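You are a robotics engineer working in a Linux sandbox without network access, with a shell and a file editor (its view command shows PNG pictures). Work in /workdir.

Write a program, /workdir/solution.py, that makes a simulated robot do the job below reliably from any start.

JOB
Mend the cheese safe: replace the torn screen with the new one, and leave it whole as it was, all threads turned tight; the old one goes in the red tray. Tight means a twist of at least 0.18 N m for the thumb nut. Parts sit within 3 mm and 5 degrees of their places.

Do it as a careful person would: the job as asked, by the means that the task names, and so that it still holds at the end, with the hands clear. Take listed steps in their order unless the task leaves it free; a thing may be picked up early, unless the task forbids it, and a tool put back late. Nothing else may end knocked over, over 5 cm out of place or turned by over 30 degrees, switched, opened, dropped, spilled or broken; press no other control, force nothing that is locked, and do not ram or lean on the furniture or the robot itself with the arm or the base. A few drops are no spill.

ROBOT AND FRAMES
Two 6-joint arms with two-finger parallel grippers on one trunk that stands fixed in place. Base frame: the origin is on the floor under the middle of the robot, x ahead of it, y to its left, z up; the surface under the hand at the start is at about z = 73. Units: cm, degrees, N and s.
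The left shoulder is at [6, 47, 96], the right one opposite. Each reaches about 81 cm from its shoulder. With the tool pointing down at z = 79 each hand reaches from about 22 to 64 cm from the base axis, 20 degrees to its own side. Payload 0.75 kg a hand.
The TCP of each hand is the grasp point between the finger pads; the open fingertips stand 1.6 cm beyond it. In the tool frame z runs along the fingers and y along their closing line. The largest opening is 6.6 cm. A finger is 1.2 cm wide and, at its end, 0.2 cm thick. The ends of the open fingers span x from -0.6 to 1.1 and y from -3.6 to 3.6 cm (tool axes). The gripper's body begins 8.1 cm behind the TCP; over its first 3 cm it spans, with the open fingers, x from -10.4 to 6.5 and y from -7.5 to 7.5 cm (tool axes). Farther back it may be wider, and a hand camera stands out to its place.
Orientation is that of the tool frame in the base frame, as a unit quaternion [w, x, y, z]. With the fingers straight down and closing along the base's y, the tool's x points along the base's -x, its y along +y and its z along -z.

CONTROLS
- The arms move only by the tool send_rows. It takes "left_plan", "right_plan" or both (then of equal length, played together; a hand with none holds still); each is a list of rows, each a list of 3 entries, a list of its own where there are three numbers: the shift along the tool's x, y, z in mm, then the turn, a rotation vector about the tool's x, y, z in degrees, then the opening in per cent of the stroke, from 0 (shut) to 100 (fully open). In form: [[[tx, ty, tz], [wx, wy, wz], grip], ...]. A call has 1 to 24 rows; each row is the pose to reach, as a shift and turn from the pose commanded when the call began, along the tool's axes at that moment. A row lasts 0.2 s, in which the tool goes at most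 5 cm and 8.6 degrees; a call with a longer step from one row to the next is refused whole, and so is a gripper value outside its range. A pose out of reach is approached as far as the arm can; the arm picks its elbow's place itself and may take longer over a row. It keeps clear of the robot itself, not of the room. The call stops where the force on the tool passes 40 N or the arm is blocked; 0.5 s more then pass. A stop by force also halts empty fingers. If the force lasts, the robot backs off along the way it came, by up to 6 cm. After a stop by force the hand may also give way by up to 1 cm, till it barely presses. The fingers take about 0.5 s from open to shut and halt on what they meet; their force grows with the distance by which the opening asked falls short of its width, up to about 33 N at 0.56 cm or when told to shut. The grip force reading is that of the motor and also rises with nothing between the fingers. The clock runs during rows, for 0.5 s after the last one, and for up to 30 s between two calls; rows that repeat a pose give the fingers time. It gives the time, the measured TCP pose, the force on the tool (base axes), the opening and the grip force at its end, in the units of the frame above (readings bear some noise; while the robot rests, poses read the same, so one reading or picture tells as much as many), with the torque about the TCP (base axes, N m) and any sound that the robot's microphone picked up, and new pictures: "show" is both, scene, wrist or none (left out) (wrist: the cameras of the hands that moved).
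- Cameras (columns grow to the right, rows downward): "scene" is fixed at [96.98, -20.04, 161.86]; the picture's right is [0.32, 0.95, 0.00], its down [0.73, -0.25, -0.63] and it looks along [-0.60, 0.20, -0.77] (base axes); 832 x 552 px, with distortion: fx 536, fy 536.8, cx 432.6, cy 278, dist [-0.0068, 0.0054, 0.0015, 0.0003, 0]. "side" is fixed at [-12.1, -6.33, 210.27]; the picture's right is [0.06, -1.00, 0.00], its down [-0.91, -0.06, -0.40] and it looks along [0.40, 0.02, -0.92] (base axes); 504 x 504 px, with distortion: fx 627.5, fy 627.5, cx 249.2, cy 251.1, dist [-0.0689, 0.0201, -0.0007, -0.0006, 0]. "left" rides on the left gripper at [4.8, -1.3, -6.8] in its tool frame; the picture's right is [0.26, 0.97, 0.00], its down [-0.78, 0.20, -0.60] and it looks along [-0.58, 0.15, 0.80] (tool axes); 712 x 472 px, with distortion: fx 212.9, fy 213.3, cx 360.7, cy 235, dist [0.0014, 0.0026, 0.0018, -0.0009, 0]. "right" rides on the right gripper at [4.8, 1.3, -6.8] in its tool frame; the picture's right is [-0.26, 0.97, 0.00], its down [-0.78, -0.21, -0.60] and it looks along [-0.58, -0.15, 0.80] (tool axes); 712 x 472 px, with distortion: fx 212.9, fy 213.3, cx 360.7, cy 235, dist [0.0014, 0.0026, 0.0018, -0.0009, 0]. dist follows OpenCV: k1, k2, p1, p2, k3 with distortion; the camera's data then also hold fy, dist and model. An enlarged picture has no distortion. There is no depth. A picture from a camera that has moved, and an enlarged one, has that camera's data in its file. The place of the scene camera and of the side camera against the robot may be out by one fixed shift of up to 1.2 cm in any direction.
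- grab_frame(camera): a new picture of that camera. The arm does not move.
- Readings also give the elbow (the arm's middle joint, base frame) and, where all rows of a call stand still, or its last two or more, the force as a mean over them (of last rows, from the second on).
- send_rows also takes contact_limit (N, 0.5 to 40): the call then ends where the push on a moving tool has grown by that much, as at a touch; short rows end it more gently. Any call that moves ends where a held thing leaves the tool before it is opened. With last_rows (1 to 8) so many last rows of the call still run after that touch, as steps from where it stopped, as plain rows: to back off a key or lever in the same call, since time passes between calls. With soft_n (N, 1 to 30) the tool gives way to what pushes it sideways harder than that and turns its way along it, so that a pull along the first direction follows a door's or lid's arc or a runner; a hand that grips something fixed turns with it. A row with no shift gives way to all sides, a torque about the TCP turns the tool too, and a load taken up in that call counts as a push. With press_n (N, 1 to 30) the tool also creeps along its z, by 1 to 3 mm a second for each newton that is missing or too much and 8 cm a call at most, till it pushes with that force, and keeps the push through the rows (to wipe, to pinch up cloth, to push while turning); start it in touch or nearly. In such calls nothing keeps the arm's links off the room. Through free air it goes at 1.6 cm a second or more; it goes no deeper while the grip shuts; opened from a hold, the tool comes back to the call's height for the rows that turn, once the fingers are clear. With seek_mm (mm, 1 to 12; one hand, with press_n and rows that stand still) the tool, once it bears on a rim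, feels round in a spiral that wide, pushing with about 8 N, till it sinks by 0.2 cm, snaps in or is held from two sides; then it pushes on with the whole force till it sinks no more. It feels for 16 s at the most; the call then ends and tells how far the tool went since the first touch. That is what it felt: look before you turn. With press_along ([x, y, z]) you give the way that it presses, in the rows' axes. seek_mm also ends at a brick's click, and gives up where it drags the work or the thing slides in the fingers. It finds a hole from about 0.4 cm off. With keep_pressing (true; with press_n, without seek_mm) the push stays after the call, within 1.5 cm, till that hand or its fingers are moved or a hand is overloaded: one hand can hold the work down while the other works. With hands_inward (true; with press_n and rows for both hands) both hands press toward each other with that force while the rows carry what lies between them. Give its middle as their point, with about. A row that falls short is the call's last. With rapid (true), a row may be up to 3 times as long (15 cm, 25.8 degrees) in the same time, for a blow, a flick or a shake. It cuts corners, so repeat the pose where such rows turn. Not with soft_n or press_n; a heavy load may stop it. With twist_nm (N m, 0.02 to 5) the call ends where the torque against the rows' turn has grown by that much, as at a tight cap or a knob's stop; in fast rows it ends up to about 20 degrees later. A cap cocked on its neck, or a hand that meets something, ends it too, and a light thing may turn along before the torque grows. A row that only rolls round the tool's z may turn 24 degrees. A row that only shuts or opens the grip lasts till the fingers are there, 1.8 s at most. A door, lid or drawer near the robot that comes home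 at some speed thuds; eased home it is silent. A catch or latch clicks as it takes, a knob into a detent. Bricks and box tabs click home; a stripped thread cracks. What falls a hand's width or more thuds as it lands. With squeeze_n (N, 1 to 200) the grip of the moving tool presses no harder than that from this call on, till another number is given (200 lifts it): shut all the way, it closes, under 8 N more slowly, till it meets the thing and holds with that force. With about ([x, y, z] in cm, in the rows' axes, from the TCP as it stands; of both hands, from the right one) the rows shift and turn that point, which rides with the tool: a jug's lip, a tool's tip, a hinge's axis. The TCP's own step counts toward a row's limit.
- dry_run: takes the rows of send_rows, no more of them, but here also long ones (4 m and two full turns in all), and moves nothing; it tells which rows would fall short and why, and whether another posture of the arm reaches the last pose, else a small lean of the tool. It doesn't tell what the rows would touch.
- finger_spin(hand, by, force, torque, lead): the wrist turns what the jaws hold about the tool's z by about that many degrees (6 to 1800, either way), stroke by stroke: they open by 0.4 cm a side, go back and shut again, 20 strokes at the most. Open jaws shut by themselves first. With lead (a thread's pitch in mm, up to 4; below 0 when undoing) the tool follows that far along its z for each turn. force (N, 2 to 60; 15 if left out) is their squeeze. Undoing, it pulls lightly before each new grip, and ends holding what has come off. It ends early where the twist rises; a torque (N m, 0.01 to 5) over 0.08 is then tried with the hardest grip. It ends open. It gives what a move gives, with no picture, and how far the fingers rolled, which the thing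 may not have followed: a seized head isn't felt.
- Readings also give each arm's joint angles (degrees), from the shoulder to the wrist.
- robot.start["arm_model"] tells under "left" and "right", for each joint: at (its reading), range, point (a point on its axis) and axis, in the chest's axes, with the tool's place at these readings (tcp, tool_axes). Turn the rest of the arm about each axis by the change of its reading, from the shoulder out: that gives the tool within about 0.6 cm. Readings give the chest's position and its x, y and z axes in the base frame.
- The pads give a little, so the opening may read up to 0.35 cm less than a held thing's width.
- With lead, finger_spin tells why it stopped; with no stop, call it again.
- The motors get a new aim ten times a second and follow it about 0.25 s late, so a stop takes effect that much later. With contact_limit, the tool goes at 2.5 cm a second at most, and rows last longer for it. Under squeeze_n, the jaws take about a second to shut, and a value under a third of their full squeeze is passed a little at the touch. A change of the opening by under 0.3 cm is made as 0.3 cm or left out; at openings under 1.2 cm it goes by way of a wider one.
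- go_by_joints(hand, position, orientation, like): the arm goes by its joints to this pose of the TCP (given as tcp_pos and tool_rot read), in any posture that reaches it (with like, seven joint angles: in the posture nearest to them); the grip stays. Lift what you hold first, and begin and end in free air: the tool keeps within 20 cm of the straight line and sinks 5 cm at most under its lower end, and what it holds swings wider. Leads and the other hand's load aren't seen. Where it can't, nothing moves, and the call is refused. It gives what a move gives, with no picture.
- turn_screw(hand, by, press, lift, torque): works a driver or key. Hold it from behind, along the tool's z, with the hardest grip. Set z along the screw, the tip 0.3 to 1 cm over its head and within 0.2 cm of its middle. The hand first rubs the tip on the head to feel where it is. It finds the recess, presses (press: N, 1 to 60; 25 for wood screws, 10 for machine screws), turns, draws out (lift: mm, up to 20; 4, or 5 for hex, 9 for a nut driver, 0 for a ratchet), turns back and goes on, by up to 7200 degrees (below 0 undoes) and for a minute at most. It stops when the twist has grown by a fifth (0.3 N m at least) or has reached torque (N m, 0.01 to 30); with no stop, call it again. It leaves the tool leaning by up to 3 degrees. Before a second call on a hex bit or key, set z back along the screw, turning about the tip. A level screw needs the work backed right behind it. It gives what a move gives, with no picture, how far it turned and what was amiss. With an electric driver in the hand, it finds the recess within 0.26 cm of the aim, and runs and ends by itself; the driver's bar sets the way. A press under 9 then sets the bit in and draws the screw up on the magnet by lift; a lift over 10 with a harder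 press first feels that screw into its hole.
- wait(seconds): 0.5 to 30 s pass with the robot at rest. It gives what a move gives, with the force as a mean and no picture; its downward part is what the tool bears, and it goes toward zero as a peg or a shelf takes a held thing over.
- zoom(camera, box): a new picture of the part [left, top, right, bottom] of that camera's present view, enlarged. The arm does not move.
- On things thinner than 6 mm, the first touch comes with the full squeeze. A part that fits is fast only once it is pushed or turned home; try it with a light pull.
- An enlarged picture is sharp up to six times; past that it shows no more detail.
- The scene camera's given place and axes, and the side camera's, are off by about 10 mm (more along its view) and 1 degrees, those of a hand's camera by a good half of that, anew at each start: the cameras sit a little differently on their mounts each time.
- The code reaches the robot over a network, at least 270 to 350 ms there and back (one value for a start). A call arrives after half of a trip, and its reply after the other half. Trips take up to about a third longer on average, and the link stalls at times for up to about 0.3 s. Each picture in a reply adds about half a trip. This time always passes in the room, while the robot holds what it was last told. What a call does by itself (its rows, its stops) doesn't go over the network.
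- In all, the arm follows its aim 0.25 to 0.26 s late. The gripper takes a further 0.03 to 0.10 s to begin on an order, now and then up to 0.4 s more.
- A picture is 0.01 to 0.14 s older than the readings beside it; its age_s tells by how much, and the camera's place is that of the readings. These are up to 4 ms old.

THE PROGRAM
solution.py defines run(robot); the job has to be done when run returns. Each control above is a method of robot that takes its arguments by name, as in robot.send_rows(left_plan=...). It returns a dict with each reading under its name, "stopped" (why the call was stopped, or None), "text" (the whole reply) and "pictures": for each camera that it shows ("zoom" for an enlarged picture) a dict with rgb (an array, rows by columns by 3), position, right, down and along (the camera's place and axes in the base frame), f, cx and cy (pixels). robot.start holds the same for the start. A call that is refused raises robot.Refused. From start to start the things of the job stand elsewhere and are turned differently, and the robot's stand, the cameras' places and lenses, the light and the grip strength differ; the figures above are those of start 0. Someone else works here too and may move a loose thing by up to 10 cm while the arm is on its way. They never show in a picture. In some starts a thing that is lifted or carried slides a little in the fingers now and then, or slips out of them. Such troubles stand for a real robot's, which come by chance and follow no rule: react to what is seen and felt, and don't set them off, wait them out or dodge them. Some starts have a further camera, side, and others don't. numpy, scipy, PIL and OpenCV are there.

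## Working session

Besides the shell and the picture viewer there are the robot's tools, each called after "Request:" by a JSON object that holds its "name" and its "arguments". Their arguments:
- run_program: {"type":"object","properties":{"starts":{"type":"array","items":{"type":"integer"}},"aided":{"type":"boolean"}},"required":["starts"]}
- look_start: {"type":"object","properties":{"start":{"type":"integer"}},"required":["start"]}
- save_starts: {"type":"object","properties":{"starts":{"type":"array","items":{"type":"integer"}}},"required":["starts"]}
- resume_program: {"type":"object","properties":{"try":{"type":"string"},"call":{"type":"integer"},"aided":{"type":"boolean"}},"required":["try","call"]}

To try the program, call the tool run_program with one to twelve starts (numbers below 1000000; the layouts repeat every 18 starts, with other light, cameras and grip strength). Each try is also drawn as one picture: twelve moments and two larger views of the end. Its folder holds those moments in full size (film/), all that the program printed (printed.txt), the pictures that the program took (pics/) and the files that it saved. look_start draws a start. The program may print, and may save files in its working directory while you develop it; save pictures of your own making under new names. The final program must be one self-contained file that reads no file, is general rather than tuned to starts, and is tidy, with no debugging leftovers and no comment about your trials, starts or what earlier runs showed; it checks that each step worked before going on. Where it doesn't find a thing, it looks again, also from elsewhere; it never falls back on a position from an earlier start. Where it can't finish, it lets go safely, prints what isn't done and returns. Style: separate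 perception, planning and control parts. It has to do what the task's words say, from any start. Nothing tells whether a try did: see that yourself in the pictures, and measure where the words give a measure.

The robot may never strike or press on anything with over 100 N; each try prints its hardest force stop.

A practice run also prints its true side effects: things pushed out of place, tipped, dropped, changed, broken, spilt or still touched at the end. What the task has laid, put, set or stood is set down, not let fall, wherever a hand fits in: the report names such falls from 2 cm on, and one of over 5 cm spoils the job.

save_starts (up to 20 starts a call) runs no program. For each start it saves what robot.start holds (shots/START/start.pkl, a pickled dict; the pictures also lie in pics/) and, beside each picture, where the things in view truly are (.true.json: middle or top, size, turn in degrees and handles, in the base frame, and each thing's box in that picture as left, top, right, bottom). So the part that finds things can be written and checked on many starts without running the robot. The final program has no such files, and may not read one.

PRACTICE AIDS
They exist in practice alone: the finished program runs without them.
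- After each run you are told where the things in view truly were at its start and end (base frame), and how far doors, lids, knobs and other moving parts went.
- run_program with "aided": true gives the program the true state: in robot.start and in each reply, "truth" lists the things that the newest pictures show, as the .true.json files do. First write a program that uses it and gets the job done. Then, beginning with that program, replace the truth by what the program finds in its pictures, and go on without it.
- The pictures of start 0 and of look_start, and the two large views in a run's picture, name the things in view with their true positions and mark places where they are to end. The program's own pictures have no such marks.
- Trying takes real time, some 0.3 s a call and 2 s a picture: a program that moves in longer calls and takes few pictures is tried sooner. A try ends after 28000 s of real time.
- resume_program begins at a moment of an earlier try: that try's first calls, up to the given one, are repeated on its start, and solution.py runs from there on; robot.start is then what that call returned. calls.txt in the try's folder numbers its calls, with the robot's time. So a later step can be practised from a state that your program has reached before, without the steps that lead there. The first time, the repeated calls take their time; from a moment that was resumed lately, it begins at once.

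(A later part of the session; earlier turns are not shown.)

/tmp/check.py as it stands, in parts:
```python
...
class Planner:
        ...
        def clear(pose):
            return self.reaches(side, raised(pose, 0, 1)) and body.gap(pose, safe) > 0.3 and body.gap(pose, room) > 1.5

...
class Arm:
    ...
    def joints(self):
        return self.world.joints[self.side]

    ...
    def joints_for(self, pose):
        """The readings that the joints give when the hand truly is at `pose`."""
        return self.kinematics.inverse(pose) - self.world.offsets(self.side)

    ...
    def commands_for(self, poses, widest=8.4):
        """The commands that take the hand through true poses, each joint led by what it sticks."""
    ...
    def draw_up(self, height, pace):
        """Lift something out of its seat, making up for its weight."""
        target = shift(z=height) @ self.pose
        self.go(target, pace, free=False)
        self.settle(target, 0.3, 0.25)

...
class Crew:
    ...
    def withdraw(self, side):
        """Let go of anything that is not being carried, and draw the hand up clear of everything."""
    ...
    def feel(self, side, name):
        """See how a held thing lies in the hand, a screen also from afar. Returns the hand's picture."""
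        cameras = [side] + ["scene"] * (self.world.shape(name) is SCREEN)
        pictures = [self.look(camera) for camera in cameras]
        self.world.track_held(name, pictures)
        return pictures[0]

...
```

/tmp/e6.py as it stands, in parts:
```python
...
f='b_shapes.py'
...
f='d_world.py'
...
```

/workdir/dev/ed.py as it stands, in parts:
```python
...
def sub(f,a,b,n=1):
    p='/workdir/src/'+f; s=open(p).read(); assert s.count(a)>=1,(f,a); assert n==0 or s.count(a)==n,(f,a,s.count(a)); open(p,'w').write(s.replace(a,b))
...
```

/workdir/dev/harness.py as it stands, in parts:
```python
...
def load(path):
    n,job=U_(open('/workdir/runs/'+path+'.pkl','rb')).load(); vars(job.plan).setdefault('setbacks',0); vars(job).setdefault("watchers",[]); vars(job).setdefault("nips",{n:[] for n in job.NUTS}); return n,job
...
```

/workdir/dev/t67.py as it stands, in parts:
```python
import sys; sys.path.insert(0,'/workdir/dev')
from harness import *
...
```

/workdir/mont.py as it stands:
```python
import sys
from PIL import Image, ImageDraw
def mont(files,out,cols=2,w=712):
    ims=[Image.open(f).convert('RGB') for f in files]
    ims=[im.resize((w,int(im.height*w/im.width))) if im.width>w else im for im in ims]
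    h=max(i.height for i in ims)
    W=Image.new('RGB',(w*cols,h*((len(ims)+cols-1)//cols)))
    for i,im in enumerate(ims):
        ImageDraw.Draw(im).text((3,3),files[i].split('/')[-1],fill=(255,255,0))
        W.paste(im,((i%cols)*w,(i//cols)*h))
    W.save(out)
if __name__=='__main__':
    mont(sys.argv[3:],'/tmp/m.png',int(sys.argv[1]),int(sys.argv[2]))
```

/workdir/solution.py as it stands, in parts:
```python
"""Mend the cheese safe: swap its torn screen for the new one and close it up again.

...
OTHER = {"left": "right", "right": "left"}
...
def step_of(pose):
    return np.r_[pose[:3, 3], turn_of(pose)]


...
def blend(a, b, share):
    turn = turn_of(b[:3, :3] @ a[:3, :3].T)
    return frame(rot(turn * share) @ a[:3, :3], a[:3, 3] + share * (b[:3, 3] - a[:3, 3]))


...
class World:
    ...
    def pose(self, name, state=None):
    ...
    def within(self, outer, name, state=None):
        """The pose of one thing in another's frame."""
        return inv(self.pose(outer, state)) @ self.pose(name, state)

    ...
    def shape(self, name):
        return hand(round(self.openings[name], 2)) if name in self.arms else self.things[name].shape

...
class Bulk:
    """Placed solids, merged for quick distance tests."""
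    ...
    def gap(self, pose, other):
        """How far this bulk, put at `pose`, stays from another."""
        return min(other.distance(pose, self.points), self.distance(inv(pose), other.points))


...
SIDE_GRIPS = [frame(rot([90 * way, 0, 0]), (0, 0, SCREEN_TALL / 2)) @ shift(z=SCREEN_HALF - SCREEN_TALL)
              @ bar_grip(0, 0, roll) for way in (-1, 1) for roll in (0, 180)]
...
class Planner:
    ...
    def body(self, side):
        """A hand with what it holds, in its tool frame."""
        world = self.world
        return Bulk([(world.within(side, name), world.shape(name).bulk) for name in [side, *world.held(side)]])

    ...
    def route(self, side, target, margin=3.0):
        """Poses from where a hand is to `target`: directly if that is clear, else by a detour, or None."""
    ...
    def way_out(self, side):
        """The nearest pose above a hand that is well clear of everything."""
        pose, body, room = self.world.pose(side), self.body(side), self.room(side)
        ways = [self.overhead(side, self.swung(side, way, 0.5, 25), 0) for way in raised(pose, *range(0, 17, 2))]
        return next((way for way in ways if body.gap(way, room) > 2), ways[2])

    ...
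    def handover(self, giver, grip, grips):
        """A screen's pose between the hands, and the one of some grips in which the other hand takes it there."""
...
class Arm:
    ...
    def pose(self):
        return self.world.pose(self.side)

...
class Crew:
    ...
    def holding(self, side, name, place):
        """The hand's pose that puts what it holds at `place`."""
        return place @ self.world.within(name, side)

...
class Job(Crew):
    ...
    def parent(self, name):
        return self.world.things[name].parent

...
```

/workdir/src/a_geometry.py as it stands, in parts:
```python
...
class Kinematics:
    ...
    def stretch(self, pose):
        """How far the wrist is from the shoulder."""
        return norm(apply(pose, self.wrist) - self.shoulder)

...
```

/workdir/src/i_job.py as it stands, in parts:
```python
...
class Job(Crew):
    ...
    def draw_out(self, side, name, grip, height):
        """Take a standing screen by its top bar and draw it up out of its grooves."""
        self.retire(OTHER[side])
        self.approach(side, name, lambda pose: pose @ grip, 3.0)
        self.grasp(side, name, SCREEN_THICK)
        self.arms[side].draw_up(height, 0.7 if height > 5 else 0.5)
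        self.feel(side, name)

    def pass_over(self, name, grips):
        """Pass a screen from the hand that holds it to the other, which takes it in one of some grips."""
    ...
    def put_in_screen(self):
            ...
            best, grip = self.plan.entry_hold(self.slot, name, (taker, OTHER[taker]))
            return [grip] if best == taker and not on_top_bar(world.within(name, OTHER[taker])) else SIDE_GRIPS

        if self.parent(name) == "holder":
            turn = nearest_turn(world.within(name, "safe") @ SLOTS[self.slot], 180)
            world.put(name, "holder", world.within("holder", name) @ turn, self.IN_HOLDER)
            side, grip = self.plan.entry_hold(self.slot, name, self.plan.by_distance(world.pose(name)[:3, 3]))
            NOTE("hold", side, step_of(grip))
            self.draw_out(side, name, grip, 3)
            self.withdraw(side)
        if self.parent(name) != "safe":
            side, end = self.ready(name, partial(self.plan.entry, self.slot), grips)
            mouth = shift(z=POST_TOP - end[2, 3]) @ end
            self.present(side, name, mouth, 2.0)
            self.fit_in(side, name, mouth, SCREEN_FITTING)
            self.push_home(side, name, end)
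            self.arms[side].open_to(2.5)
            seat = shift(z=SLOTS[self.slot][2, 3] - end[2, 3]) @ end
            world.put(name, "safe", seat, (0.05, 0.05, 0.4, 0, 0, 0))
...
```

View /tmp/m.png

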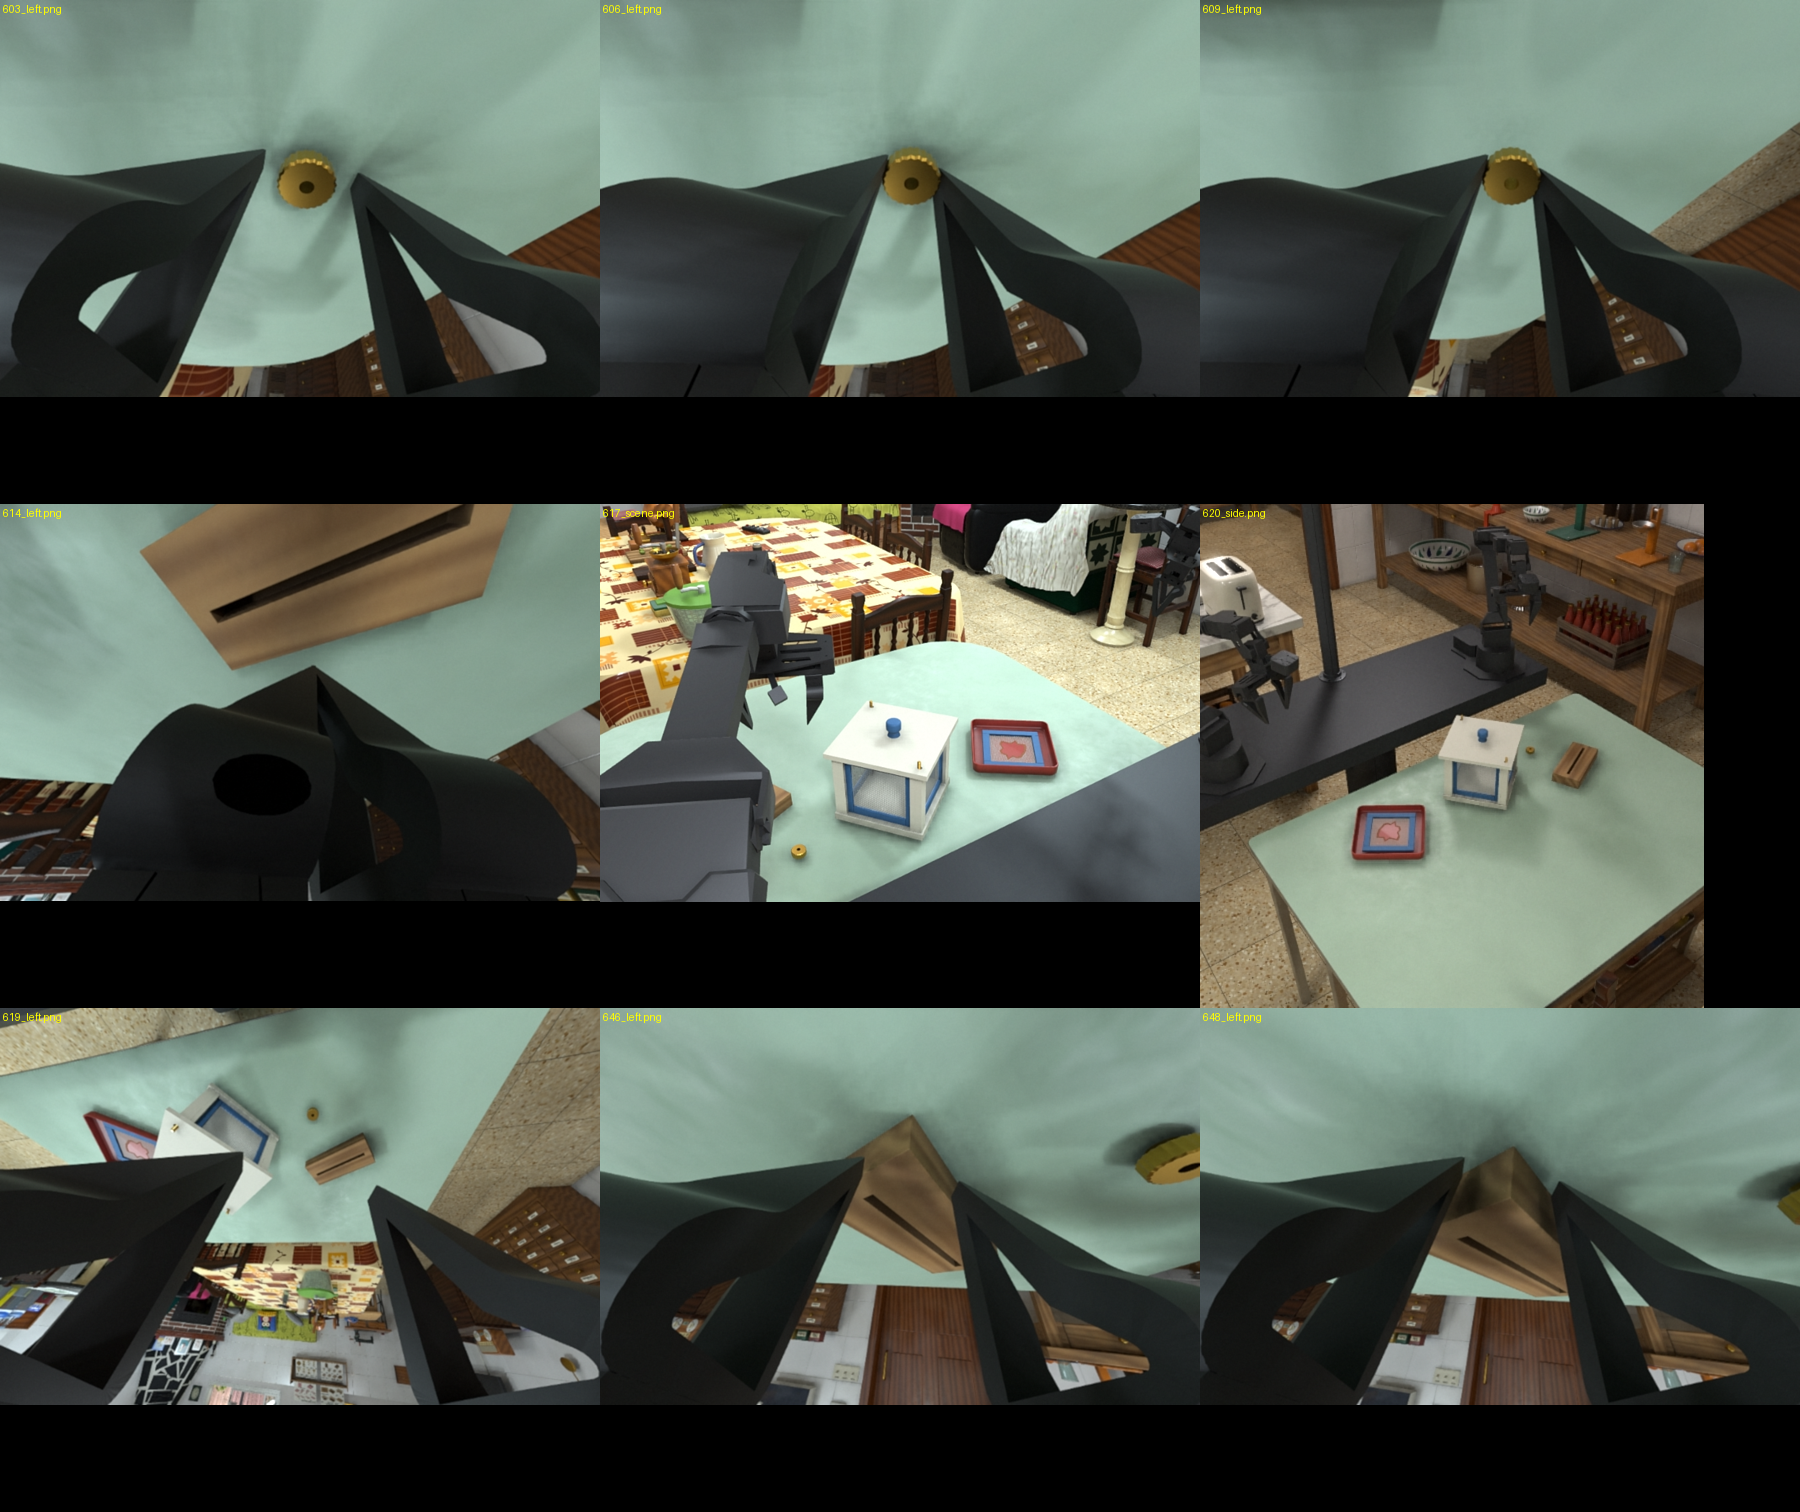

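```bash
cd /workdir; cp -r src bak/src_18; cp solution.py bak/solution_055.py; nproc; sed -n 95,204p src/b_shapes.py; cat dev/core.py | head -30; cat dev/ed.py; cat > dev/t68.py <<'E'
import sys,os; sys.path.insert(0,'/workdir/dev'); os.chdir('/tmp')
from harness import *
from multiprocessing import Pool
def fine(start,path):
    out=[]
    for a,b in zip([start]+path,path): out+=[blend(a,b,s) for s in np.linspace(0,1,9)[1:]]
    return out
def one(f):
    run=f.split('/')[-2]
    try: n,job=load(run+'/ck_6')
    except Exception as e: return None
    W,P=job.world,job.plan; name='torn screen'; side=job.parent(name)
    if side not in OTHER: return None
    start=W.pose(side); body=P.body(side); room=Bulk([(W.pose('safe'),W.shape('safe').bulk)])
    try:
        place,grip=P.handover(side,W.within(name,side),SIDE_GRIPS)
        path=P.route(side,job.holding(side,name,place))
    except Exception as e: return run+repr(e)
    g=[body.gap(p,room) for p in fine(start,path)] if path else [9]
    way=P.way_out(side); g2=[body.gap(p,room) for p in fine(start,[way])]
    return f"{run} lay{int(run.split('start')[1])%18} {side} gap0 {body.gap(start,room):.2f} route min {min(g):.2f} | wayout {step_of(inv(start)@way).round(1)} dz {way[2,3]-start[2,3]:.1f} min {min(g2):.2f} end {g2[-1]:.2f}"
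fs=sorted(glob.glob('/workdir/runs/*/ck_6.pkl'))[-70:]
with Pool(4) as p:
    for r in p.imap(one,fs):
        if r: print(r)
E
time python dev/t68.py
```

```text
2
    return shape._replace(marks=[(*apply(rests[0], mark[:3]), *mark[3:]) for mark in shape.marks], rests=rests)


def finger_section(side, opening, back, swell=0.0):
    return [[x, side * (opening / 2 + y), FINGER_END - back]
            for x in (-0.23 - 0.324 * back - swell, 0.78 + 0.205 * back + swell)
            for y in (0.01 + 0.085 * back - swell, 0.17 + 0.433 * back + swell)]


@lru_cache(maxsize=None)
def hand(opening):
    """A hand in its tool frame."""
    def finger(side, tip, root, swell=0.0, colour=None):
        return Solid(finger_section(side, opening, tip, swell) + finger_section(side, opening, root, swell), colour)

    seen = [part for side in (-1, 1) for part in (finger(side, 0, 2.6, colour="black"), finger(side, 2.2, 7, 0.1))]
    bulk = [part for side in (-1, 1) for part in (finger(side, 0, 4), finger(side, 4, 9.7, 0.4))]
    return Shape(seen, bulk + HAND_BODY, [])


# What a thing looks like, what must not be hit, the colours by which its place is found, and the poses that it may
# have at such a place.
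Shape = namedtuple("Shape", "solids bulk marks rests",
                   defaults=[[frame(rot_z(turn)) for turn in (0, 15, -15, 30, -30, 45)]])
NOTHING = Shape([], [], [])

TABLE_HEIGHT = 73.0
TABLE = Shape([], [box((0, 100), span(85), (-20, 0))], [])
ROBOT_BEAM = box((-15, 17), span(60), (60, 90))
FINGER_END, WIDEST = 1.62, 6.6
PADS = shift(0.27, 0, 1.0)
HAND_BODY = [Solid([[x, y, z] for x, z in ((3, -9), (3, -7.4), (5.6, -6.1), (6.6, -7.6), (6.2, -9))
                    for y in span(2.6)]),
             box((-4, 3.5), span(7.5), (-15, -8.1)), box((-11.8, -4), span(2.8), (-15, -8.1)),
             box(span(3.5), span(3.5), (-24, -15))]

# A nut's, the roof's and a screen's frames have their origin in the middle of the underside.
NUT_WIDTH, NUT_MIDDLE, PITCH, THREAD = 2.6, 1.1, 0.1, 0.6
NUT = Shape([turned([(1.22, 0.55), (1.3, 0.62), (1.3, 1.53), (1.22, 1.6)], "brass"),
             turned([(0.68, 0), (0.68, 0.6)], "brass"), turned([(0.31, 1.59), (0.31, 1.6)], "hollow")],
            [box(span(1.2), span(1.2), (0, 1.6))],
            marks("brass", 1, [(0, 0, 1.2), *ring(0.5, 1.2, 1)]) + marks("brass", -1, ring(2.8, 1.2, 2)))
NUT = NUT._replace(rests=[resting(NUT.solids, rot_z(turn) @ rot([0, slant, 0])) for slant, turns in
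                          ((0, 1), (180, 1), (90, 8), (38, 8)) for turn in range(0, 45 * turns, 45)])

KNOB_WIDTH, KNOB_MIDDLE = 2.7, 3.1
ROOF = Shape([box(span(9.6), span(9.6), (0, 1), "white"), box(span(9.6), span(9.6), (0.99, 1), "white"),
              turned([(1.1, 2.2), (1.35, 2.45), (1.35, 3.7), (1.1, 4.0)], "blue"), turned([(1.1, 1), (0.9, 2.3)])],
             [box(span(9.6), span(9.6), (0, 1)), box(span(1.25), span(1.25), (1, 4))],
             marks("blue", 0.5, [(0, 0, 3)]) + marks("pale", 0.5, ring(5, 1) + ring(8.4, 1))
             + marks("pale", -0.3, ring(11, 1)) + marks("blue", -0.6, ring(5, 1)))
LEANING_ROOFS = [on_edge(ROOF, slant) for slant in (68, -68)]

SCREEN_THICK, SCREEN_HALF, SCREEN_TALL, SCREEN_LIFT = 0.68, 6.84, 12.9, 14.0
SCREEN = Shape([*(box(span(0.34), span(SCREEN_HALF), z, "blue", 0.08) for z in ((0, 1.5), (11.4, 12.9))),
                *(box(span(0.34), y, (0, 12.9), "blue", 0.08) for y in ((-6.84, -5.34), (5.34, 6.84))),
                box(span(0.04), span(5.4), (1.4, 11.5))],
               [box(span(0.34), span(SCREEN_HALF), (0, SCREEN_TALL))],
               marks("blue", 1, ring(5.9, 0.7)) + marks("blue", -0.6, ring(3, 0.7) + ring(8.4, 0.7)))
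ON_ITS_BACK = resting(SCREEN.bulk, rot([0, -90, 0]))
SCREEN = SCREEN._replace(rests=[frame(rot_z(turn)) @ ON_ITS_BACK for turn in range(0, 180, 15)])

# The other frames have their origin on the table, under the thing's middle.
HOLDER_SLOT = shift(z=1.0)
HOLDER = Shape([box(span(4), span(8.5), (0, 3), "wood", 0.1)], [box(span(4), span(8.5), (0, 3))], [])
FULL_HOLDER = Shape(HOLDER.solids + moved(SCREEN.solids, HOLDER_SLOT), HOLDER.bulk + moved(SCREEN.bulk, HOLDER_SLOT),
                    marks("blue", 0.35, [(0, y, 13.2) for y in range(-6, 7, 2)])
                    + marks("blue", 0.35, [(0, y, z) for y in span(6.1) for z in (5, 8, 11)])
                    + marks("blue", -0.4, [(0, y, z) for y in (-9, 0, 9) for z in (8, 16)])
                    + marks("wood", 0.3, [(x, y, 3) for x in span(2.5) for y in (-7.5, -3, 3, 7.5)]))

TRAY_FLOOR, TRAY_INSIDE = 0.4, 8.7
TRAY = Shape([turned([(1.15, 0), (1.42, 2.5)], "red", 7.5)],
             [box(span(9), span(9), (0, TRAY_FLOOR)),
              *(box((8.5, 9), span(9), (0, 2.5)).moved(frame(rot_z(turn))) for turn in (0, 90, 180, 270))],
             marks("red", 1, ring(3, 1) + ring(7.6, 1)) + marks("red", -1, ring(10.8, 1)))

POST_TOP, ROOF_TOP, STUD_TOP = 15.2, 16.2, 17.6
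ROOF_SEAT = shift(z=POST_TOP)
STUDS = [shift(-7.75, 7.75, ROOF_TOP), shift(7.75, -7.75, ROOF_TOP)]
SLOTS = [frame(rot_z(turn)) @ shift(-7.4, 0, 2.2) for turn in (0, 90, 180, 270)]
STUD = Shape([turned([(0.25, 0), (0.25, STUD_TOP - ROOF_TOP)], "brass")], [], [])
# A post's core and the lips of its grooves bury each other's edges where their faces are flush.
POST = [box((6.9, 8.47), (6.9, 8.47), (2.2, POST_TOP + 0.03), "white"), box((6.35, 7), (6.35, 7), (2.2, POST_TOP)),
        *(box(*bounds, (2.2, POST_TOP), "white") for bounds in permutations([(7.8, 8.5), (6.35, 8.47)]))]
BARE_STUD = turned([(0.25, -1), (0.25, STUD_TOP - ROOF_TOP)], "brass")
STUD_BULK = [box(span(0.25), span(0.25), (-1, 1.4)).moved(stud) for stud in STUDS]
SAFE_BULK = [box(span(8.8), span(8.8), (0, POST_TOP))] + STUD_BULK
SAFE_FRAME = [box((6.35, 8.5), (6.35, 8.5), (0, POST_TOP)).moved(frame(rot_z(turn)))
              for turn in (0, 90, 180, 270)] + STUD_BULK
ROOF_MARKS = [(x, y, z + POST_TOP, *rest) for x, y, z, *rest in ROOF.marks]
ROOFED_SAFE = Shape(moved(ROOF.solids, ROOF_SEAT) + SAFE_BULK[:1], moved(ROOF.bulk, ROOF_SEAT) + SAFE_BULK, ROOF_MARKS)
SHUT_SAFE = Shape(ROOFED_SAFE.solids + [part.moved(stud) for stud in STUDS for part in NUT.solids],
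                  ROOFED_SAFE.bulk + [part.moved(stud) for stud in STUDS for part in NUT.bulk],
                  ROOF_MARKS + [(*apply(stud, point), colour, 0.3 * weight) for stud in STUDS
                                for *point, colour, weight in NUT.marks],
                  [frame(rot_z(turn)) for turn in range(0, 180, 15)])


@lru_cache(maxsize=None)
def open_safe(empty=None):
    """The safe without its roof, and without the screen of one slot."""
    slots = [slot for index, slot in enumerate(SLOTS) if index != empty]
    solids = [part.moved(slot) for slot in slots for part in SCREEN.solids]
    solids += [part.moved(frame(rot_z(turn))) for turn in (0, 90, 180, 270) for part in POST]
    solids += [BARE_STUD.moved(stud) for stud in STUDS] + [box(span(8.8), span(8.8), (0, 2.2))]
    bars = [apply(slot, (0, y, 12.2)) for slot in slots for y in (-5, -2, 2, 5)]
    return Shape(solids, SAFE_BULK, marks("blue", 1, bars) + marks("blue", -0.5, ring(11, 14.4) + ring(4, 14.4)))


import glob,pickle,json,sys,os
TRACE=lambda *a:None
SEEN=lambda *a:None
NOTE=lambda *a:None
for _f in sorted(glob.glob('/workdir/src/[a-z]_*.py')): exec(compile(open(_f).read(),_f,'exec'),globals())
np.set_printoptions(precision=2,suppress=True,linewidth=200)
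def get(th,n): return [t for t in th if t['name']==n]
def truth(s):
    th={}
    for f in glob.glob(f'/workdir/shots/{s}/pics/*.true.json'):
        for t in json.load(open(f))['things']:
            th[(t['name'],tuple(t.get('centre',t.get('top'))))]=t
    return list(th.values())
def safe_frame(t): return frame(rot_z(t['yaw']+90),[t['centre'][0],t['centre'][1],73])
def rpose(r,h):
    q=r[h+'_tool_rot']; return frame(Rotation.from_quat([q[1],q[2],q[3],q[0]]).as_matrix(),r[h+'_tcp_pos'])
def draw(pic,pts,good=None,k=1,im=None):
    if im is None: im=cv2.resize(pic.rgb,None,fx=k,fy=k,interpolation=cv2.INTER_CUBIC)
    for j,p in enumerate(pic.project(pts)):
        if abs(p).max()<5000: cv2.circle(im,tuple(int(round(v*16)) for v in (p+.5)*k-.5),13,(0,255,0) if good is None or good[j] else (255,0,255),-1,cv2.LINE_AA,4)
    return im
def sheet(ims,cols,out='/tmp/m.png'):
    h=max(i.shape[0] for i in ims); w=max(i.shape[1] for i in ims); W=np.zeros((h*((len(ims)+cols-1)//cols),w*cols,3),np.uint8)
    for i,im in enumerate(ims): W[(i//cols)*h:(i//cols)*h+im.shape[0],(i%cols)*w:(i%cols)*w+im.shape[1]]=im
    cv2.imwrite(out,W[...,::-1])

def loadpic(run,n,cam):
    d=json.load(open(f'/workdir/runs/{run}/pics/{n:03d}_{cam}.json')); d['rgb']=cv2.imread(f'/workdir/runs/{run}/pics/{n:03d}_{cam}.png')[...,::-1].copy(); return d
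"tiny editing helpers"
import re
def sub(f,a,b,n=1):
    p='/workdir/src/'+f; s=open(p).read(); assert s.count(a)>=1,(f,a); assert n==0 or s.count(a)==n,(f,a,s.count(a)); open(p,'w').write(s.replace(a,b))
def span_of(s,name):
    m=re.search(r'^( *)(def|class) '+name+r'\b',s,re.M); assert m,name
    ind=len(m[1]); e=re.search(r'\n+(?= {0,%d}[^\s)])'%ind,s[m.end():])
    return m.start(),(m.end()+e.start() if e else len(s.rstrip('\n')))
def fn(f,name,new):
    "replace a def (empty text removes it)"
    p='/workdir/src/'+f; s=open(p).read(); a,b=span_of(s,name)
    s=s[:a]+new.strip('\n')+s[b:] if new else s[:a]+s[b:].lstrip('\n')
    open(p,'w').write(s)
def after(f,name,new):
    p='/workdir/src/'+f; s=open(p).read(); a,b=span_of(s,name); gap='\n\n' if new.lstrip('\n').startswith(' ') else '\n\n\n'
    open(p,'w').write(s[:b]+gap+new.strip('\n')+s[b:])
034_start104 lay14 left gap0 0.60 route min 0.63 | wayout [ 0.1  0.  -4.   0.  -6.   0. ] dz 4.0 min 0.74 end 2.03
034_start112 lay4 left gap0 0.63 route min 0.69 | wayout [ 0.  0. -4. -0.  0.  0.] dz 4.0 min 0.62 end 2.58
034_start113 lay5 left gap0 0.44 route min 0.50 | wayout [-0.  0. -4.  0. -0. -0.] dz 4.0 min 0.44 end 2.86
034_start114 lay6 left gap0 0.70 route min 0.75 | wayout [ 0. -0. -4. -0. -2. -0.] dz 4.0 min 0.75 end 2.26
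034_start115 lay7 left gap0 0.67 route min 0.72 | wayout [ 0.2 -0.  -4.  -0.  -9.  -0. ] dz 4.0 min 0.88 end 2.54
034_start116 lay8 left gap0 0.41 route min 0.45 | wayout [ 0.2 -0.  -6.  -0.  -9.  -0. ] dz 6.0 min 0.62 end 2.99
034_start117 lay9 left gap0 0.92 route min 0.93 | wayout [-0.2  0.  -4.   0.  -7.   0. ] dz 4.0 min 1.08 end 2.33
034_start119 lay11 left gap0 0.61 route min 0.67 | wayout [ 0. -0. -4.  0. -0. -0.] dz 4.0 min 0.61 end 2.50
034_start122 lay14 left gap0 0.69 route min 0.72 | wayout [ 0.1  0.  -4.  -0.  -6.  -0. ] dz 4.0 min 0.83 end 2.05
036_start180 lay0 left gap0 0.40 route min 0.49 | wayout [ 0.  0. -4.  0.  0.  0.] dz 4.0 min 0.41 end 2.44
036_start181 lay1 left gap0 0.51 route min 0.57 | wayout [ 0.2 -0.  -4.  -0.  -8.  -0. ] dz 4.0 min 0.69 end 2.16
036_start182 lay2 left gap0 0.48 route min 0.50 | wayout [ -0.8  -0.   -5.9   0.  -11.    0. ] dz 6.0 min 0.73 end 3.37
036_start183 lay3 left gap0 0.60 route min 0.62 | wayout [-0.6  0.  -4.   0.  -7.  -0. ] dz 4.0 min 0.76 end 2.03
036_start184 lay4 left gap0 0.68 route min 0.74 | wayout [ 0.  0. -4.  0.  0. -0.] dz 4.0 min 0.68 end 2.62
036_start185 lay5 left gap0 0.53 route min 0.59 | wayout [ 0. -0. -4. -0. -0. -0.] dz 4.0 min 0.52 end 2.46
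036_start186 lay6 left gap0 0.63 route min 0.69 | wayout [ 0.1 -0.  -4.  -0.  -1.   0. ] dz 4.0 min 0.66 end 2.29
036_start188 lay8 left gap0 0.55 route min 0.59 | wayout [  0.2  -0.   -6.   -0.  -12.   -0. ] dz 6.0 min 0.83 end 3.52
036_start190 lay10 left gap0 0.58 route min 0.64 | wayout [ 0. -0. -4. -0.  0. -0.] dz 4.0 min 0.58 end 2.50
036_start191 lay11 left gap0 0.35 route min 0.40 | wayout [ 0.  0. -4.  0. -0. -0.] dz 4.0 min 0.35 end 2.39
036_start194 lay14 left gap0 0.65 route min 0.68 | wayout [ 0.1  0.  -4.   0.  -6.   0. ] dz 4.0 min 0.79 end 2.01
037_start198 lay0 left gap0 0.60 route min 0.68 | wayout [ 0. -0. -4.  0. -0. -0.] dz 4.0 min 0.60 end 2.70
037_start201 lay3 left gap0 0.62 route min 0.66 | wayout [ -0.1  -0.   -4.    0.  -13.   -0. ] dz 4.0 min 0.92 end 3.08
037_start202 lay4 left gap0 0.40 route min 0.48 | wayout [-0.  0. -4. -0. -0.  0.] dz 4.0 min 0.40 end 2.48
037_start205 lay7 left gap0 0.46 route min 0.49 | wayout [-0.3  0.  -6.   0.  -9.   0. ] dz 6.0 min 0.66 end 3.36
037_start207 lay9 left gap0 0.63 route min 0.65 | wayout [-0.4  0.1 -6.  -0.  -8.   0. ] dz 6.0 min 0.82 end 3.42
037_start208 lay10 left gap0 0.50 route min 0.57 | wayout [ 0.  0. -4. -0.  0.  0.] dz 4.0 min 0.50 end 2.53
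037_start210 lay12 left gap0 0.60 route min 0.66 | wayout [ 0. -0. -4.  0. -0. -0.] dz 4.0 min 0.60 end 2.73
037_start211 lay13 left gap0 0.57 route min 0.59 | wayout [ -0.3   0.   -6.    0.  -10.    0. ] dz 6.0 min 0.81 end 3.27
037_start213 lay15 left gap0 0.56 route min 0.60 | wayout [ 0.1 -0.  -4.  -0.  -8.  -0. ] dz 4.0 min 0.74 end 2.21
037_start214 lay16 left gap0 0.58 route min 0.63 | wayout [ 0.  0. -4.  0. -1.  0.] dz 4.0 min 0.61 end 2.30
037_start215 lay17 left gap0 0.36 route min 0.41 | wayout [ 0.1 -0.  -4.   0.  -4.   0. ] dz 4.0 min 0.45 end 2.12
038_start216 lay0 left gap0 0.77 route min 0.85 | wayout [-0.  0. -4. -0.  0. -0.] dz 4.0 min 0.78 end 2.78
038_start218 lay2 left gap0 0.41 route min 0.41 | wayout [ -0.8   0.   -5.9   0.  -11.    0. ] dz 6.0 min 0.65 end 3.33
038_start219 lay3 left gap0 0.72 route min 0.76 | wayout [  0.  -0.  -2.   0. -10.   0.] dz 2.0 min 0.95 end 2.12
038_start220 lay4 left gap0 0.58 route min 0.64 | wayout [ 0.  0. -4.  0. -0. -0.] dz 4.0 min 0.57 end 2.50
038_start221 lay5 left gap0 0.47 route min 0.54 | wayout [ 0. -0. -4. -0.  0. -0.] dz 4.0 min 0.47 end 2.91
038_start223 lay7 left gap0 0.63 route min 0.66 | wayout [-0.3  0.  -6.   0.  -9.  -0. ] dz 6.0 min 0.84 end 3.03
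038_start225 lay9 left gap0 0.38 route min 0.39 | wayout [-0.2  0.  -4.  -0.  -8.  -0. ] dz 4.0 min 0.56 end 2.05
038_start226 lay10 left gap0 0.80 route min 0.86 | wayout [ 0.  0. -4.  0. -0.  0.] dz 4.0 min 0.80 end 2.84
038_start229 lay13 left gap0 0.69 route min 0.75 | wayout [ 0.2 -0.  -4.  -0.  -9.  -0. ] dz 4.0 min 0.90 end 2.55
038_start230 lay14 left gap0 0.51 route min 0.57 | wayout [ 0.2  0.  -4.   0.  -7.   0. ] dz 4.0 min 0.83 end 2.09
038_start231 lay15 left gap0 0.60 route min 0.65 | wayout [  0.3  -0.   -4.   -0.  -16.   -0. ] dz 4.0 min 0.98 end 2.91
038_start232 lay16 left gap0 0.74 route min 0.78 | wayout [-0. -0. -4. -0. -1.  0.] dz 4.0 min 0.76 end 2.42
041_start216 lay0 left gap0 0.70 route min 0.79 | wayout [ 0.  0. -4. -0.  0. -0.] dz 4.0 min 0.70 end 2.73
041_start218 lay2 left gap0 0.33 route min 0.34 | wayout [ -0.8   0.   -5.9   0.  -11.    0. ] dz 6.0 min 0.57 end 3.23
041_start223 lay7 left gap0 0.16 route min 0.19 | wayout [ -0.2   0.   -6.   -0.  -10.   -0. ] dz 6.0 min 0.39 end 2.90
041_start225 lay9 left gap0 0.57 route min 0.59 | wayout [-0.2 -0.  -4.   0.  -8.  -0. ] dz 4.0 min 0.76 end 2.24
041_start230 lay14 left gap0 0.51 route min 0.55 | wayout [ 0.2 -0.  -4.   0.  -7.  -0. ] dz 4.0 min 0.67 end 2.07
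041_start232 lay16 left gap0 0.75 route min 0.80 | wayout [ 0.  0. -4. -0. -1.  0.] dz 4.0 min 0.77 end 2.44
041_start235 lay1 left gap0 0.33 route min 0.39 | wayout [  0.3  -0.1  -6.    0.  -10.   -0. ] dz 6.0 min 0.55 end 3.18
041_start240 lay6 left gap0 0.78 route min 0.83 | wayout [ 0. -0. -4. -0. -2.  0.] dz 4.0 min 0.83 end 2.44
041_start242 lay8 left gap0 0.61 route min 0.65 | wayout [ 0.2 -0.  -4.   0.  -9.   0. ] dz 4.0 min 0.83 end 2.50
041_start245 lay11 left gap0 0.52 route min 0.57 | wayout [-0. -0. -4.  0. -0. -0.] dz 4.0 min 0.52 end 2.51
041_start246 lay12 left gap0 0.49 route min 0.54 | wayout [ 0.  0. -4. -0. -0.  0.] dz 4.0 min 0.49 end 2.65
041_start251 lay17 left gap0 0.60 route min 0.66 | wayout [ 0.2 -0.  -4.  -0.  -8.  -0. ] dz 4.0 min 0.79 end 2.23
052_start325 lay1 left gap0 0.81 route min 0.87 | wayout [  0.1  -0.   -4.    0.  -10.    0. ] dz 4.0 min 1.03 end 2.77
052_start327 lay3 left gap0 0.32 route min 0.36 | wayout [ -0.2  -0.   -4.   -0.  -10.   -0. ] dz 4.0 min 0.55 end 2.37
052_start331 lay7 left gap0 0.46 route min 0.48 | wayout [ -0.3   0.   -6.   -0.  -10.   -0. ] dz 6.0 min 0.68 end 3.14
052_start332 lay8 left gap0 0.60 route min 0.63 | wayout [  0.2   0.   -6.   -0.  -11.   -0. ] dz 6.0 min 0.84 end 3.49
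052_start337 lay13 left gap0 0.55 route min 0.60 | wayout [ 0.2  0.  -6.  -0.  -9.  -0. ] dz 6.0 min 0.75 end 3.42
052_start338 lay14 left gap0 0.17 route min 0.21 | wayout [ 0.2  0.  -4.  -0.  -6.  -0. ] dz 4.0 min 0.32 end 2.08
052_start341 lay17 left gap0 -0.10 route min -0.05 | wayout [  0.3  -0.   -6.   -0.  -11.   -0. ] dz 6.0 min 0.46 end 2.92
053_start333 lay9 left gap0 0.72 route min 0.08 | wayout [-0.3  0.  -4.   0.  -5.   0. ] dz 4.0 min 0.83 end 2.01
054_start205 lay7 left gap0 0.55 route min 0.57 | wayout [-0.2  0.  -4.   0.  -7.  -0. ] dz 4.0 min 0.71 end 2.03
054_start214 lay16 left gap0 0.93 route min 0.97 | wayout [ 0.1  0.  -4.  -0.  -2.   0. ] dz 4.0 min 0.97 end 2.36
054_start218 lay2 left gap0 0.36 route min 0.38 | wayout [ -0.8   0.   -6.   -0.  -10.   -0. ] dz 6.0 min 0.59 end 3.27
054_start223 lay7 left gap0 0.54 route min 0.57 | wayout [-0.3  0.  -6.  -0.  -9.   0. ] dz 6.0 min 0.74 end 3.09
054_start225 lay9 left gap0 0.48 route min 0.50 | wayout [-0.2  0.  -4.   0.  -8.  -0. ] dz 4.0 min 0.67 end 2.16
054_start230 lay14 left gap0 0.48 route min 0.52 | wayout [ 0.2 -0.  -4.  -0.  -7.   0. ] dz 4.0 min 0.64 end 2.04
054_start305 lay17 left gap0 0.83 route min 0.88 | wayout [ 0.1  0.  -4.  -0.  -7.  -0. ] dz 4.0 min 0.99 end 2.27
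real	0m4.129s
user	0m6.475s
sys	0m0.730s
```

```bash
cd /workdir; python - <<'E'
import sys; sys.path.insert(0,'dev')
from ed import *
sub('i_job.py','''        """Take a standing screen by its top bar and draw it up out of its grooves."""''','''        """Take a standing screen by its top bar, draw it out of its grooves and go on up till it is well clear."""''')
sub('i_job.py','''        self.arms[side].draw_up(height, 0.7 if height > 5 else 0.5)
        self.feel(side, name)
''','''        self.arms[side].draw_up(height, 0.7 if height > 5 else 0.5)
        self.feel(side, name)
        self.withdraw(side)
''')
sub('i_job.py','''            self.draw_out(side, name, grip, 3)
            self.withdraw(side)
''','''            self.draw_out(side, name, grip, 3)
''')
E
cat > dev/t69.py <<'E'
import sys,os; sys.path.insert(0,'/workdir/dev'); os.chdir('/tmp')
from harness import *
from multiprocessing import Pool
def fine(start,path):
    out=[]
    for a,b in zip([start]+path,path): out+=[blend(a,b,s) for s in np.linspace(0,1,9)[1:]]
    return out
def one(f):
    run=f.split('/')[-2]
    try: n,job=load(run+'/ck_6')
    except Exception as e: return None
    W,P=job.world,job.plan; name='torn screen'; side=job.parent(name)
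    if side not in OTHER: return None
    start=W.pose(side); body=P.body(side); room=Bulk([(W.pose('safe'),W.shape('safe').bulk)]); A=job.arms[side]
    try:
        way=P.way_out(side); c=A.commands_for(fine(start,[way])); st=A.kinematics.stretch(c[-1])
        W.joints[side]=A.joints_for(way); start=W.pose(side)
        place,grip=P.handover(side,W.within(name,side),SIDE_GRIPS)
        path=P.route(side,job.holding(side,name,place)); A.commands_for(path)
    except Exception as e: return run,repr(e)
    return run,min(body.gap(p,room) for p in fine(start,path)),st,W.joints[side][4]
fs=sorted(glob.glob('/workdir/runs/*/ck_6.pkl'))[-110:]
with Pool(2) as p: R=[r for r in p.map(one,fs) if r]
print(len(R),[r for r in R if len(r)==2]); a=np.array([r[1:] for r in R if len(r)>2]); print(a.min(0),np.median(a,0),a.max(0)); print(sorted((r for r in R if len(r)>2),key=lambda r:r[1])[:4])
E
python dev/t69.py; grep -n "def stretch" -A8 src/a_geometry.py; grep -n "def manages" -A8 src/a_geometry.py
python - <<'E'
import glob,os,sys
sys.path.insert(0,'/workdir')
from mont import mont
files=[]
for s,call in ((407,224),(408,374),(409,690)):
    d=f'/workdir/runs/055_start{s}'
    calls=[l.split() for l in open(d+'/calls.txt')]
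    print(s,[' '.join(c) for c in calls[call-9:call+3]])
    fs=sorted(glob.glob(d+'/pics/*.png'),key=lambda f:int(os.path.basename(f).split('_')[0]))
    num={int(os.path.basename(f).split('_')[0]):f for f in fs}
    # align by the pattern of grab_frame calls round the setback
    pat=[int(c[0]) for c in calls[call-25:call+25] if c[-1]=='grab_frame']; non=[int(c[0]) for c in calls[call-25:call+25] if c[-1]!='grab_frame']
    off=max(range(0,120),key=lambda o:sum(p+o in num for p in pat)-sum(p+o in num for p in non)); print(off)
    files+=[num[k] for k in sorted(num) if k<call+off][-2:]+[num[k] for k in sorted(num) if k>call+off][:2]
mont(files,'/tmp/m.png',4,450)
E
```

```text
110 []
[ 1.94 54.55 89.05] [ 2.55 58.68 99.2 ] [  3.45  58.94 108.  ]
[('037_start215', 1.9407196044921875, np.float64(58.88743952271392), np.float64(102.00793585715333)), ('052_start338', 2.012661933898926, np.float64(58.69937433683291), np.float64(101.63175819656202)), ('036_start194', 2.0129518508911133, np.float64(58.66130868217891), np.float64(101.02096204362475)), ('053_start333', 2.017730712890625, np.float64(58.823743685120604), np.float64(94.1897991925566))]
177:    def stretch(self, pose):
178-        """How far the wrist is from the shoulder."""
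179-        return norm(apply(pose, self.wrist) - self.shoulder)
180-
181-    def manages(self, pose, joints):
182-        """Whether a pose, with its posture, is within reach and keeps the wrist from turning over."""
183-        within = (joints > self.limits[:, 0] + 1) & (joints < self.limits[:, 1] - 1)
184-        return within.all() and joints[4] > 8 and abs(joints[3]) < 125 and self.stretch(pose) < self.FULL_STRETCH
185-
181:    def manages(self, pose, joints):
182-        """Whether a pose, with its posture, is within reach and keeps the wrist from turning over."""
183-        within = (joints > self.limits[:, 0] + 1) & (joints < self.limits[:, 1] - 1)
184-        return within.all() and joints[4] > 8 and abs(joints[3]) < 125 and self.stretch(pose) < self.FULL_STRETCH
185-
186-    def sag(self, joints):
187-        """How far the soft joints give under the arm's own weight."""
188-        tool, jacobian = self.jacobian(joints)
189-        weight = tool[:3, :3] @ [-1.5, 0, -12]
407 ['216 498.5 s send_rows', '217 498.9 s grab_frame', '218 500.3 s send_rows', '219 501.3 s send_rows', '220 502.4 s send_rows', '221 504.1 s send_rows', '222 504.4 s grab_frame', '223 507.4 s send_rows', '224 508.8 s wait', '225 512.3 s send_rows', '226 512.6 s grab_frame', '227 516.2 s send_rows']
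22
408 ['366 750.7 s grab_frame', '367 752.8 s send_rows', '368 753.1 s grab_frame', '369 755.1 s send_rows', '370 755.4 s grab_frame', '371 757.3 s send_rows', '372 757.6 s grab_frame', '373 761.2 s send_rows', '374 762.5 s wait', '375 764.8 s send_rows', '376 765.1 s grab_frame', '377 768.9 s send_rows']
95
409 ['682 1526.9 s grab_frame', '683 1528.9 s send_rows', '684 1529.2 s grab_frame', '685 1531.0 s send_rows', '686 1531.3 s grab_frame', '687 1533.1 s send_rows', '688 1533.4 s grab_frame', '689 1536.8 s send_rows', '690 1538.1 s wait', '691 1543.7 s send_rows', '692 1544.0 s grab_frame', '693 1562.0 s send_rows']
55
```

View /tmp/m.png

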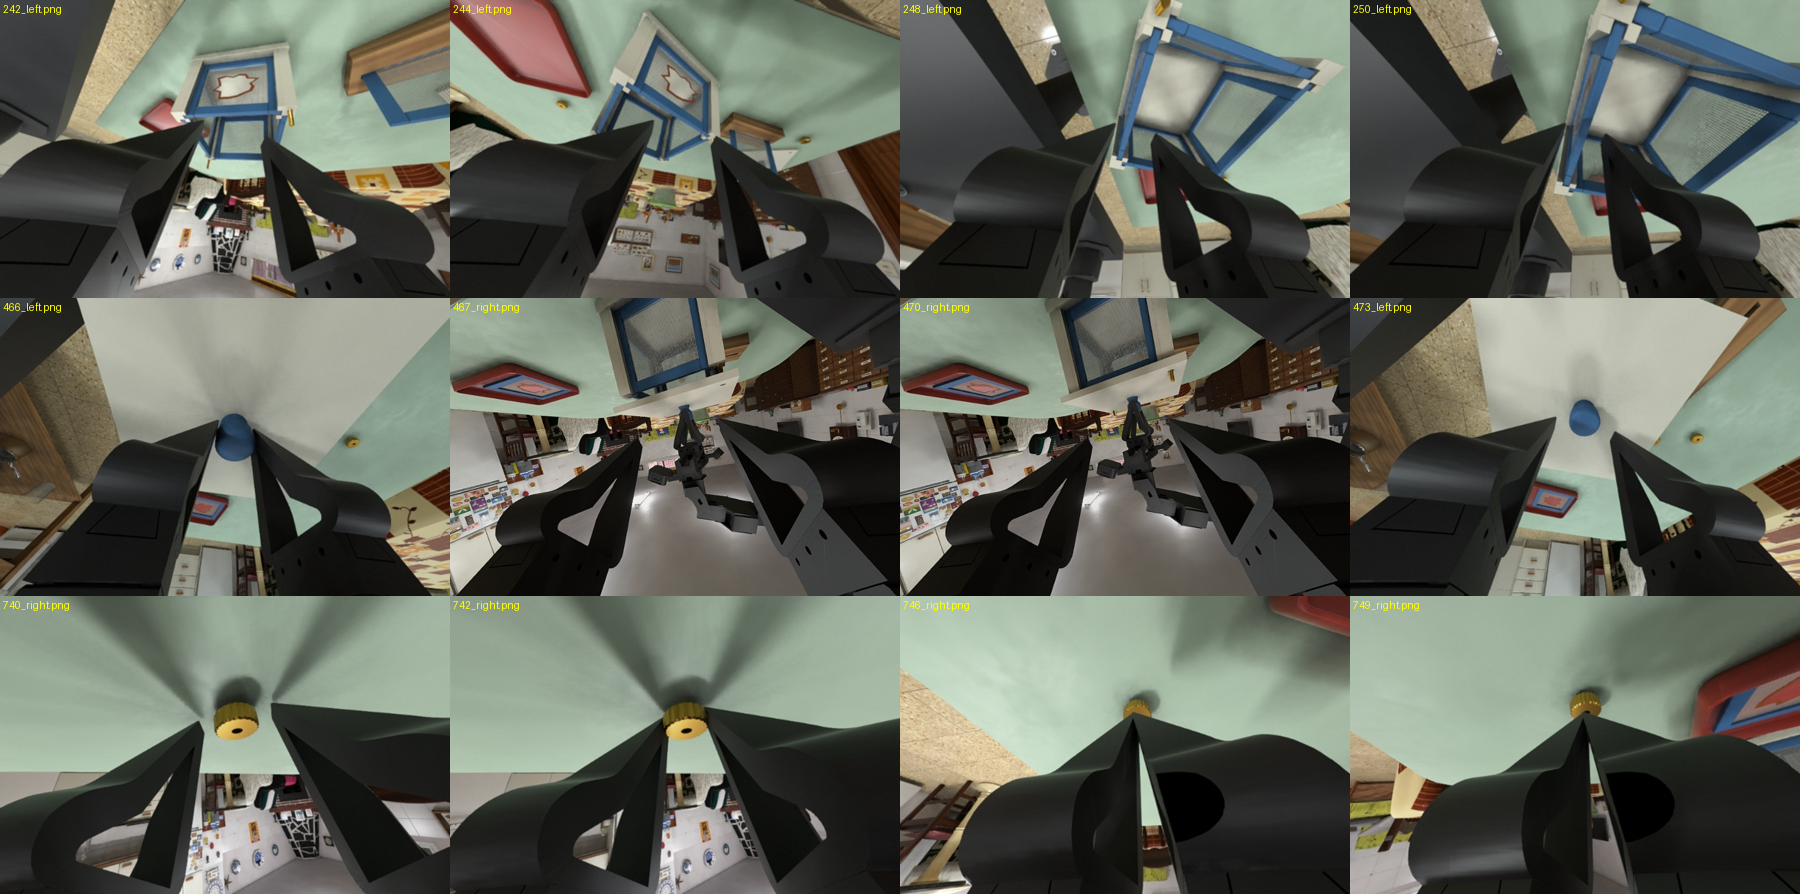

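```bash
cd /workdir; python dev/build.py solution.py && diff bak/solution_055.py solution.py; cp solution.py bak/solution_056.py
```

```text
unused ['run']
undefined []
unknown attrs []
long [] lines 2524
2424c2424
<         """Take a standing screen by its top bar and draw it up out of its grooves."""
---
>         """Take a standing screen by its top bar, draw it out of its grooves and go on up till it is well clear."""
2429a2430
>         self.withdraw(side)
2505d2505
<             self.withdraw(side)
```

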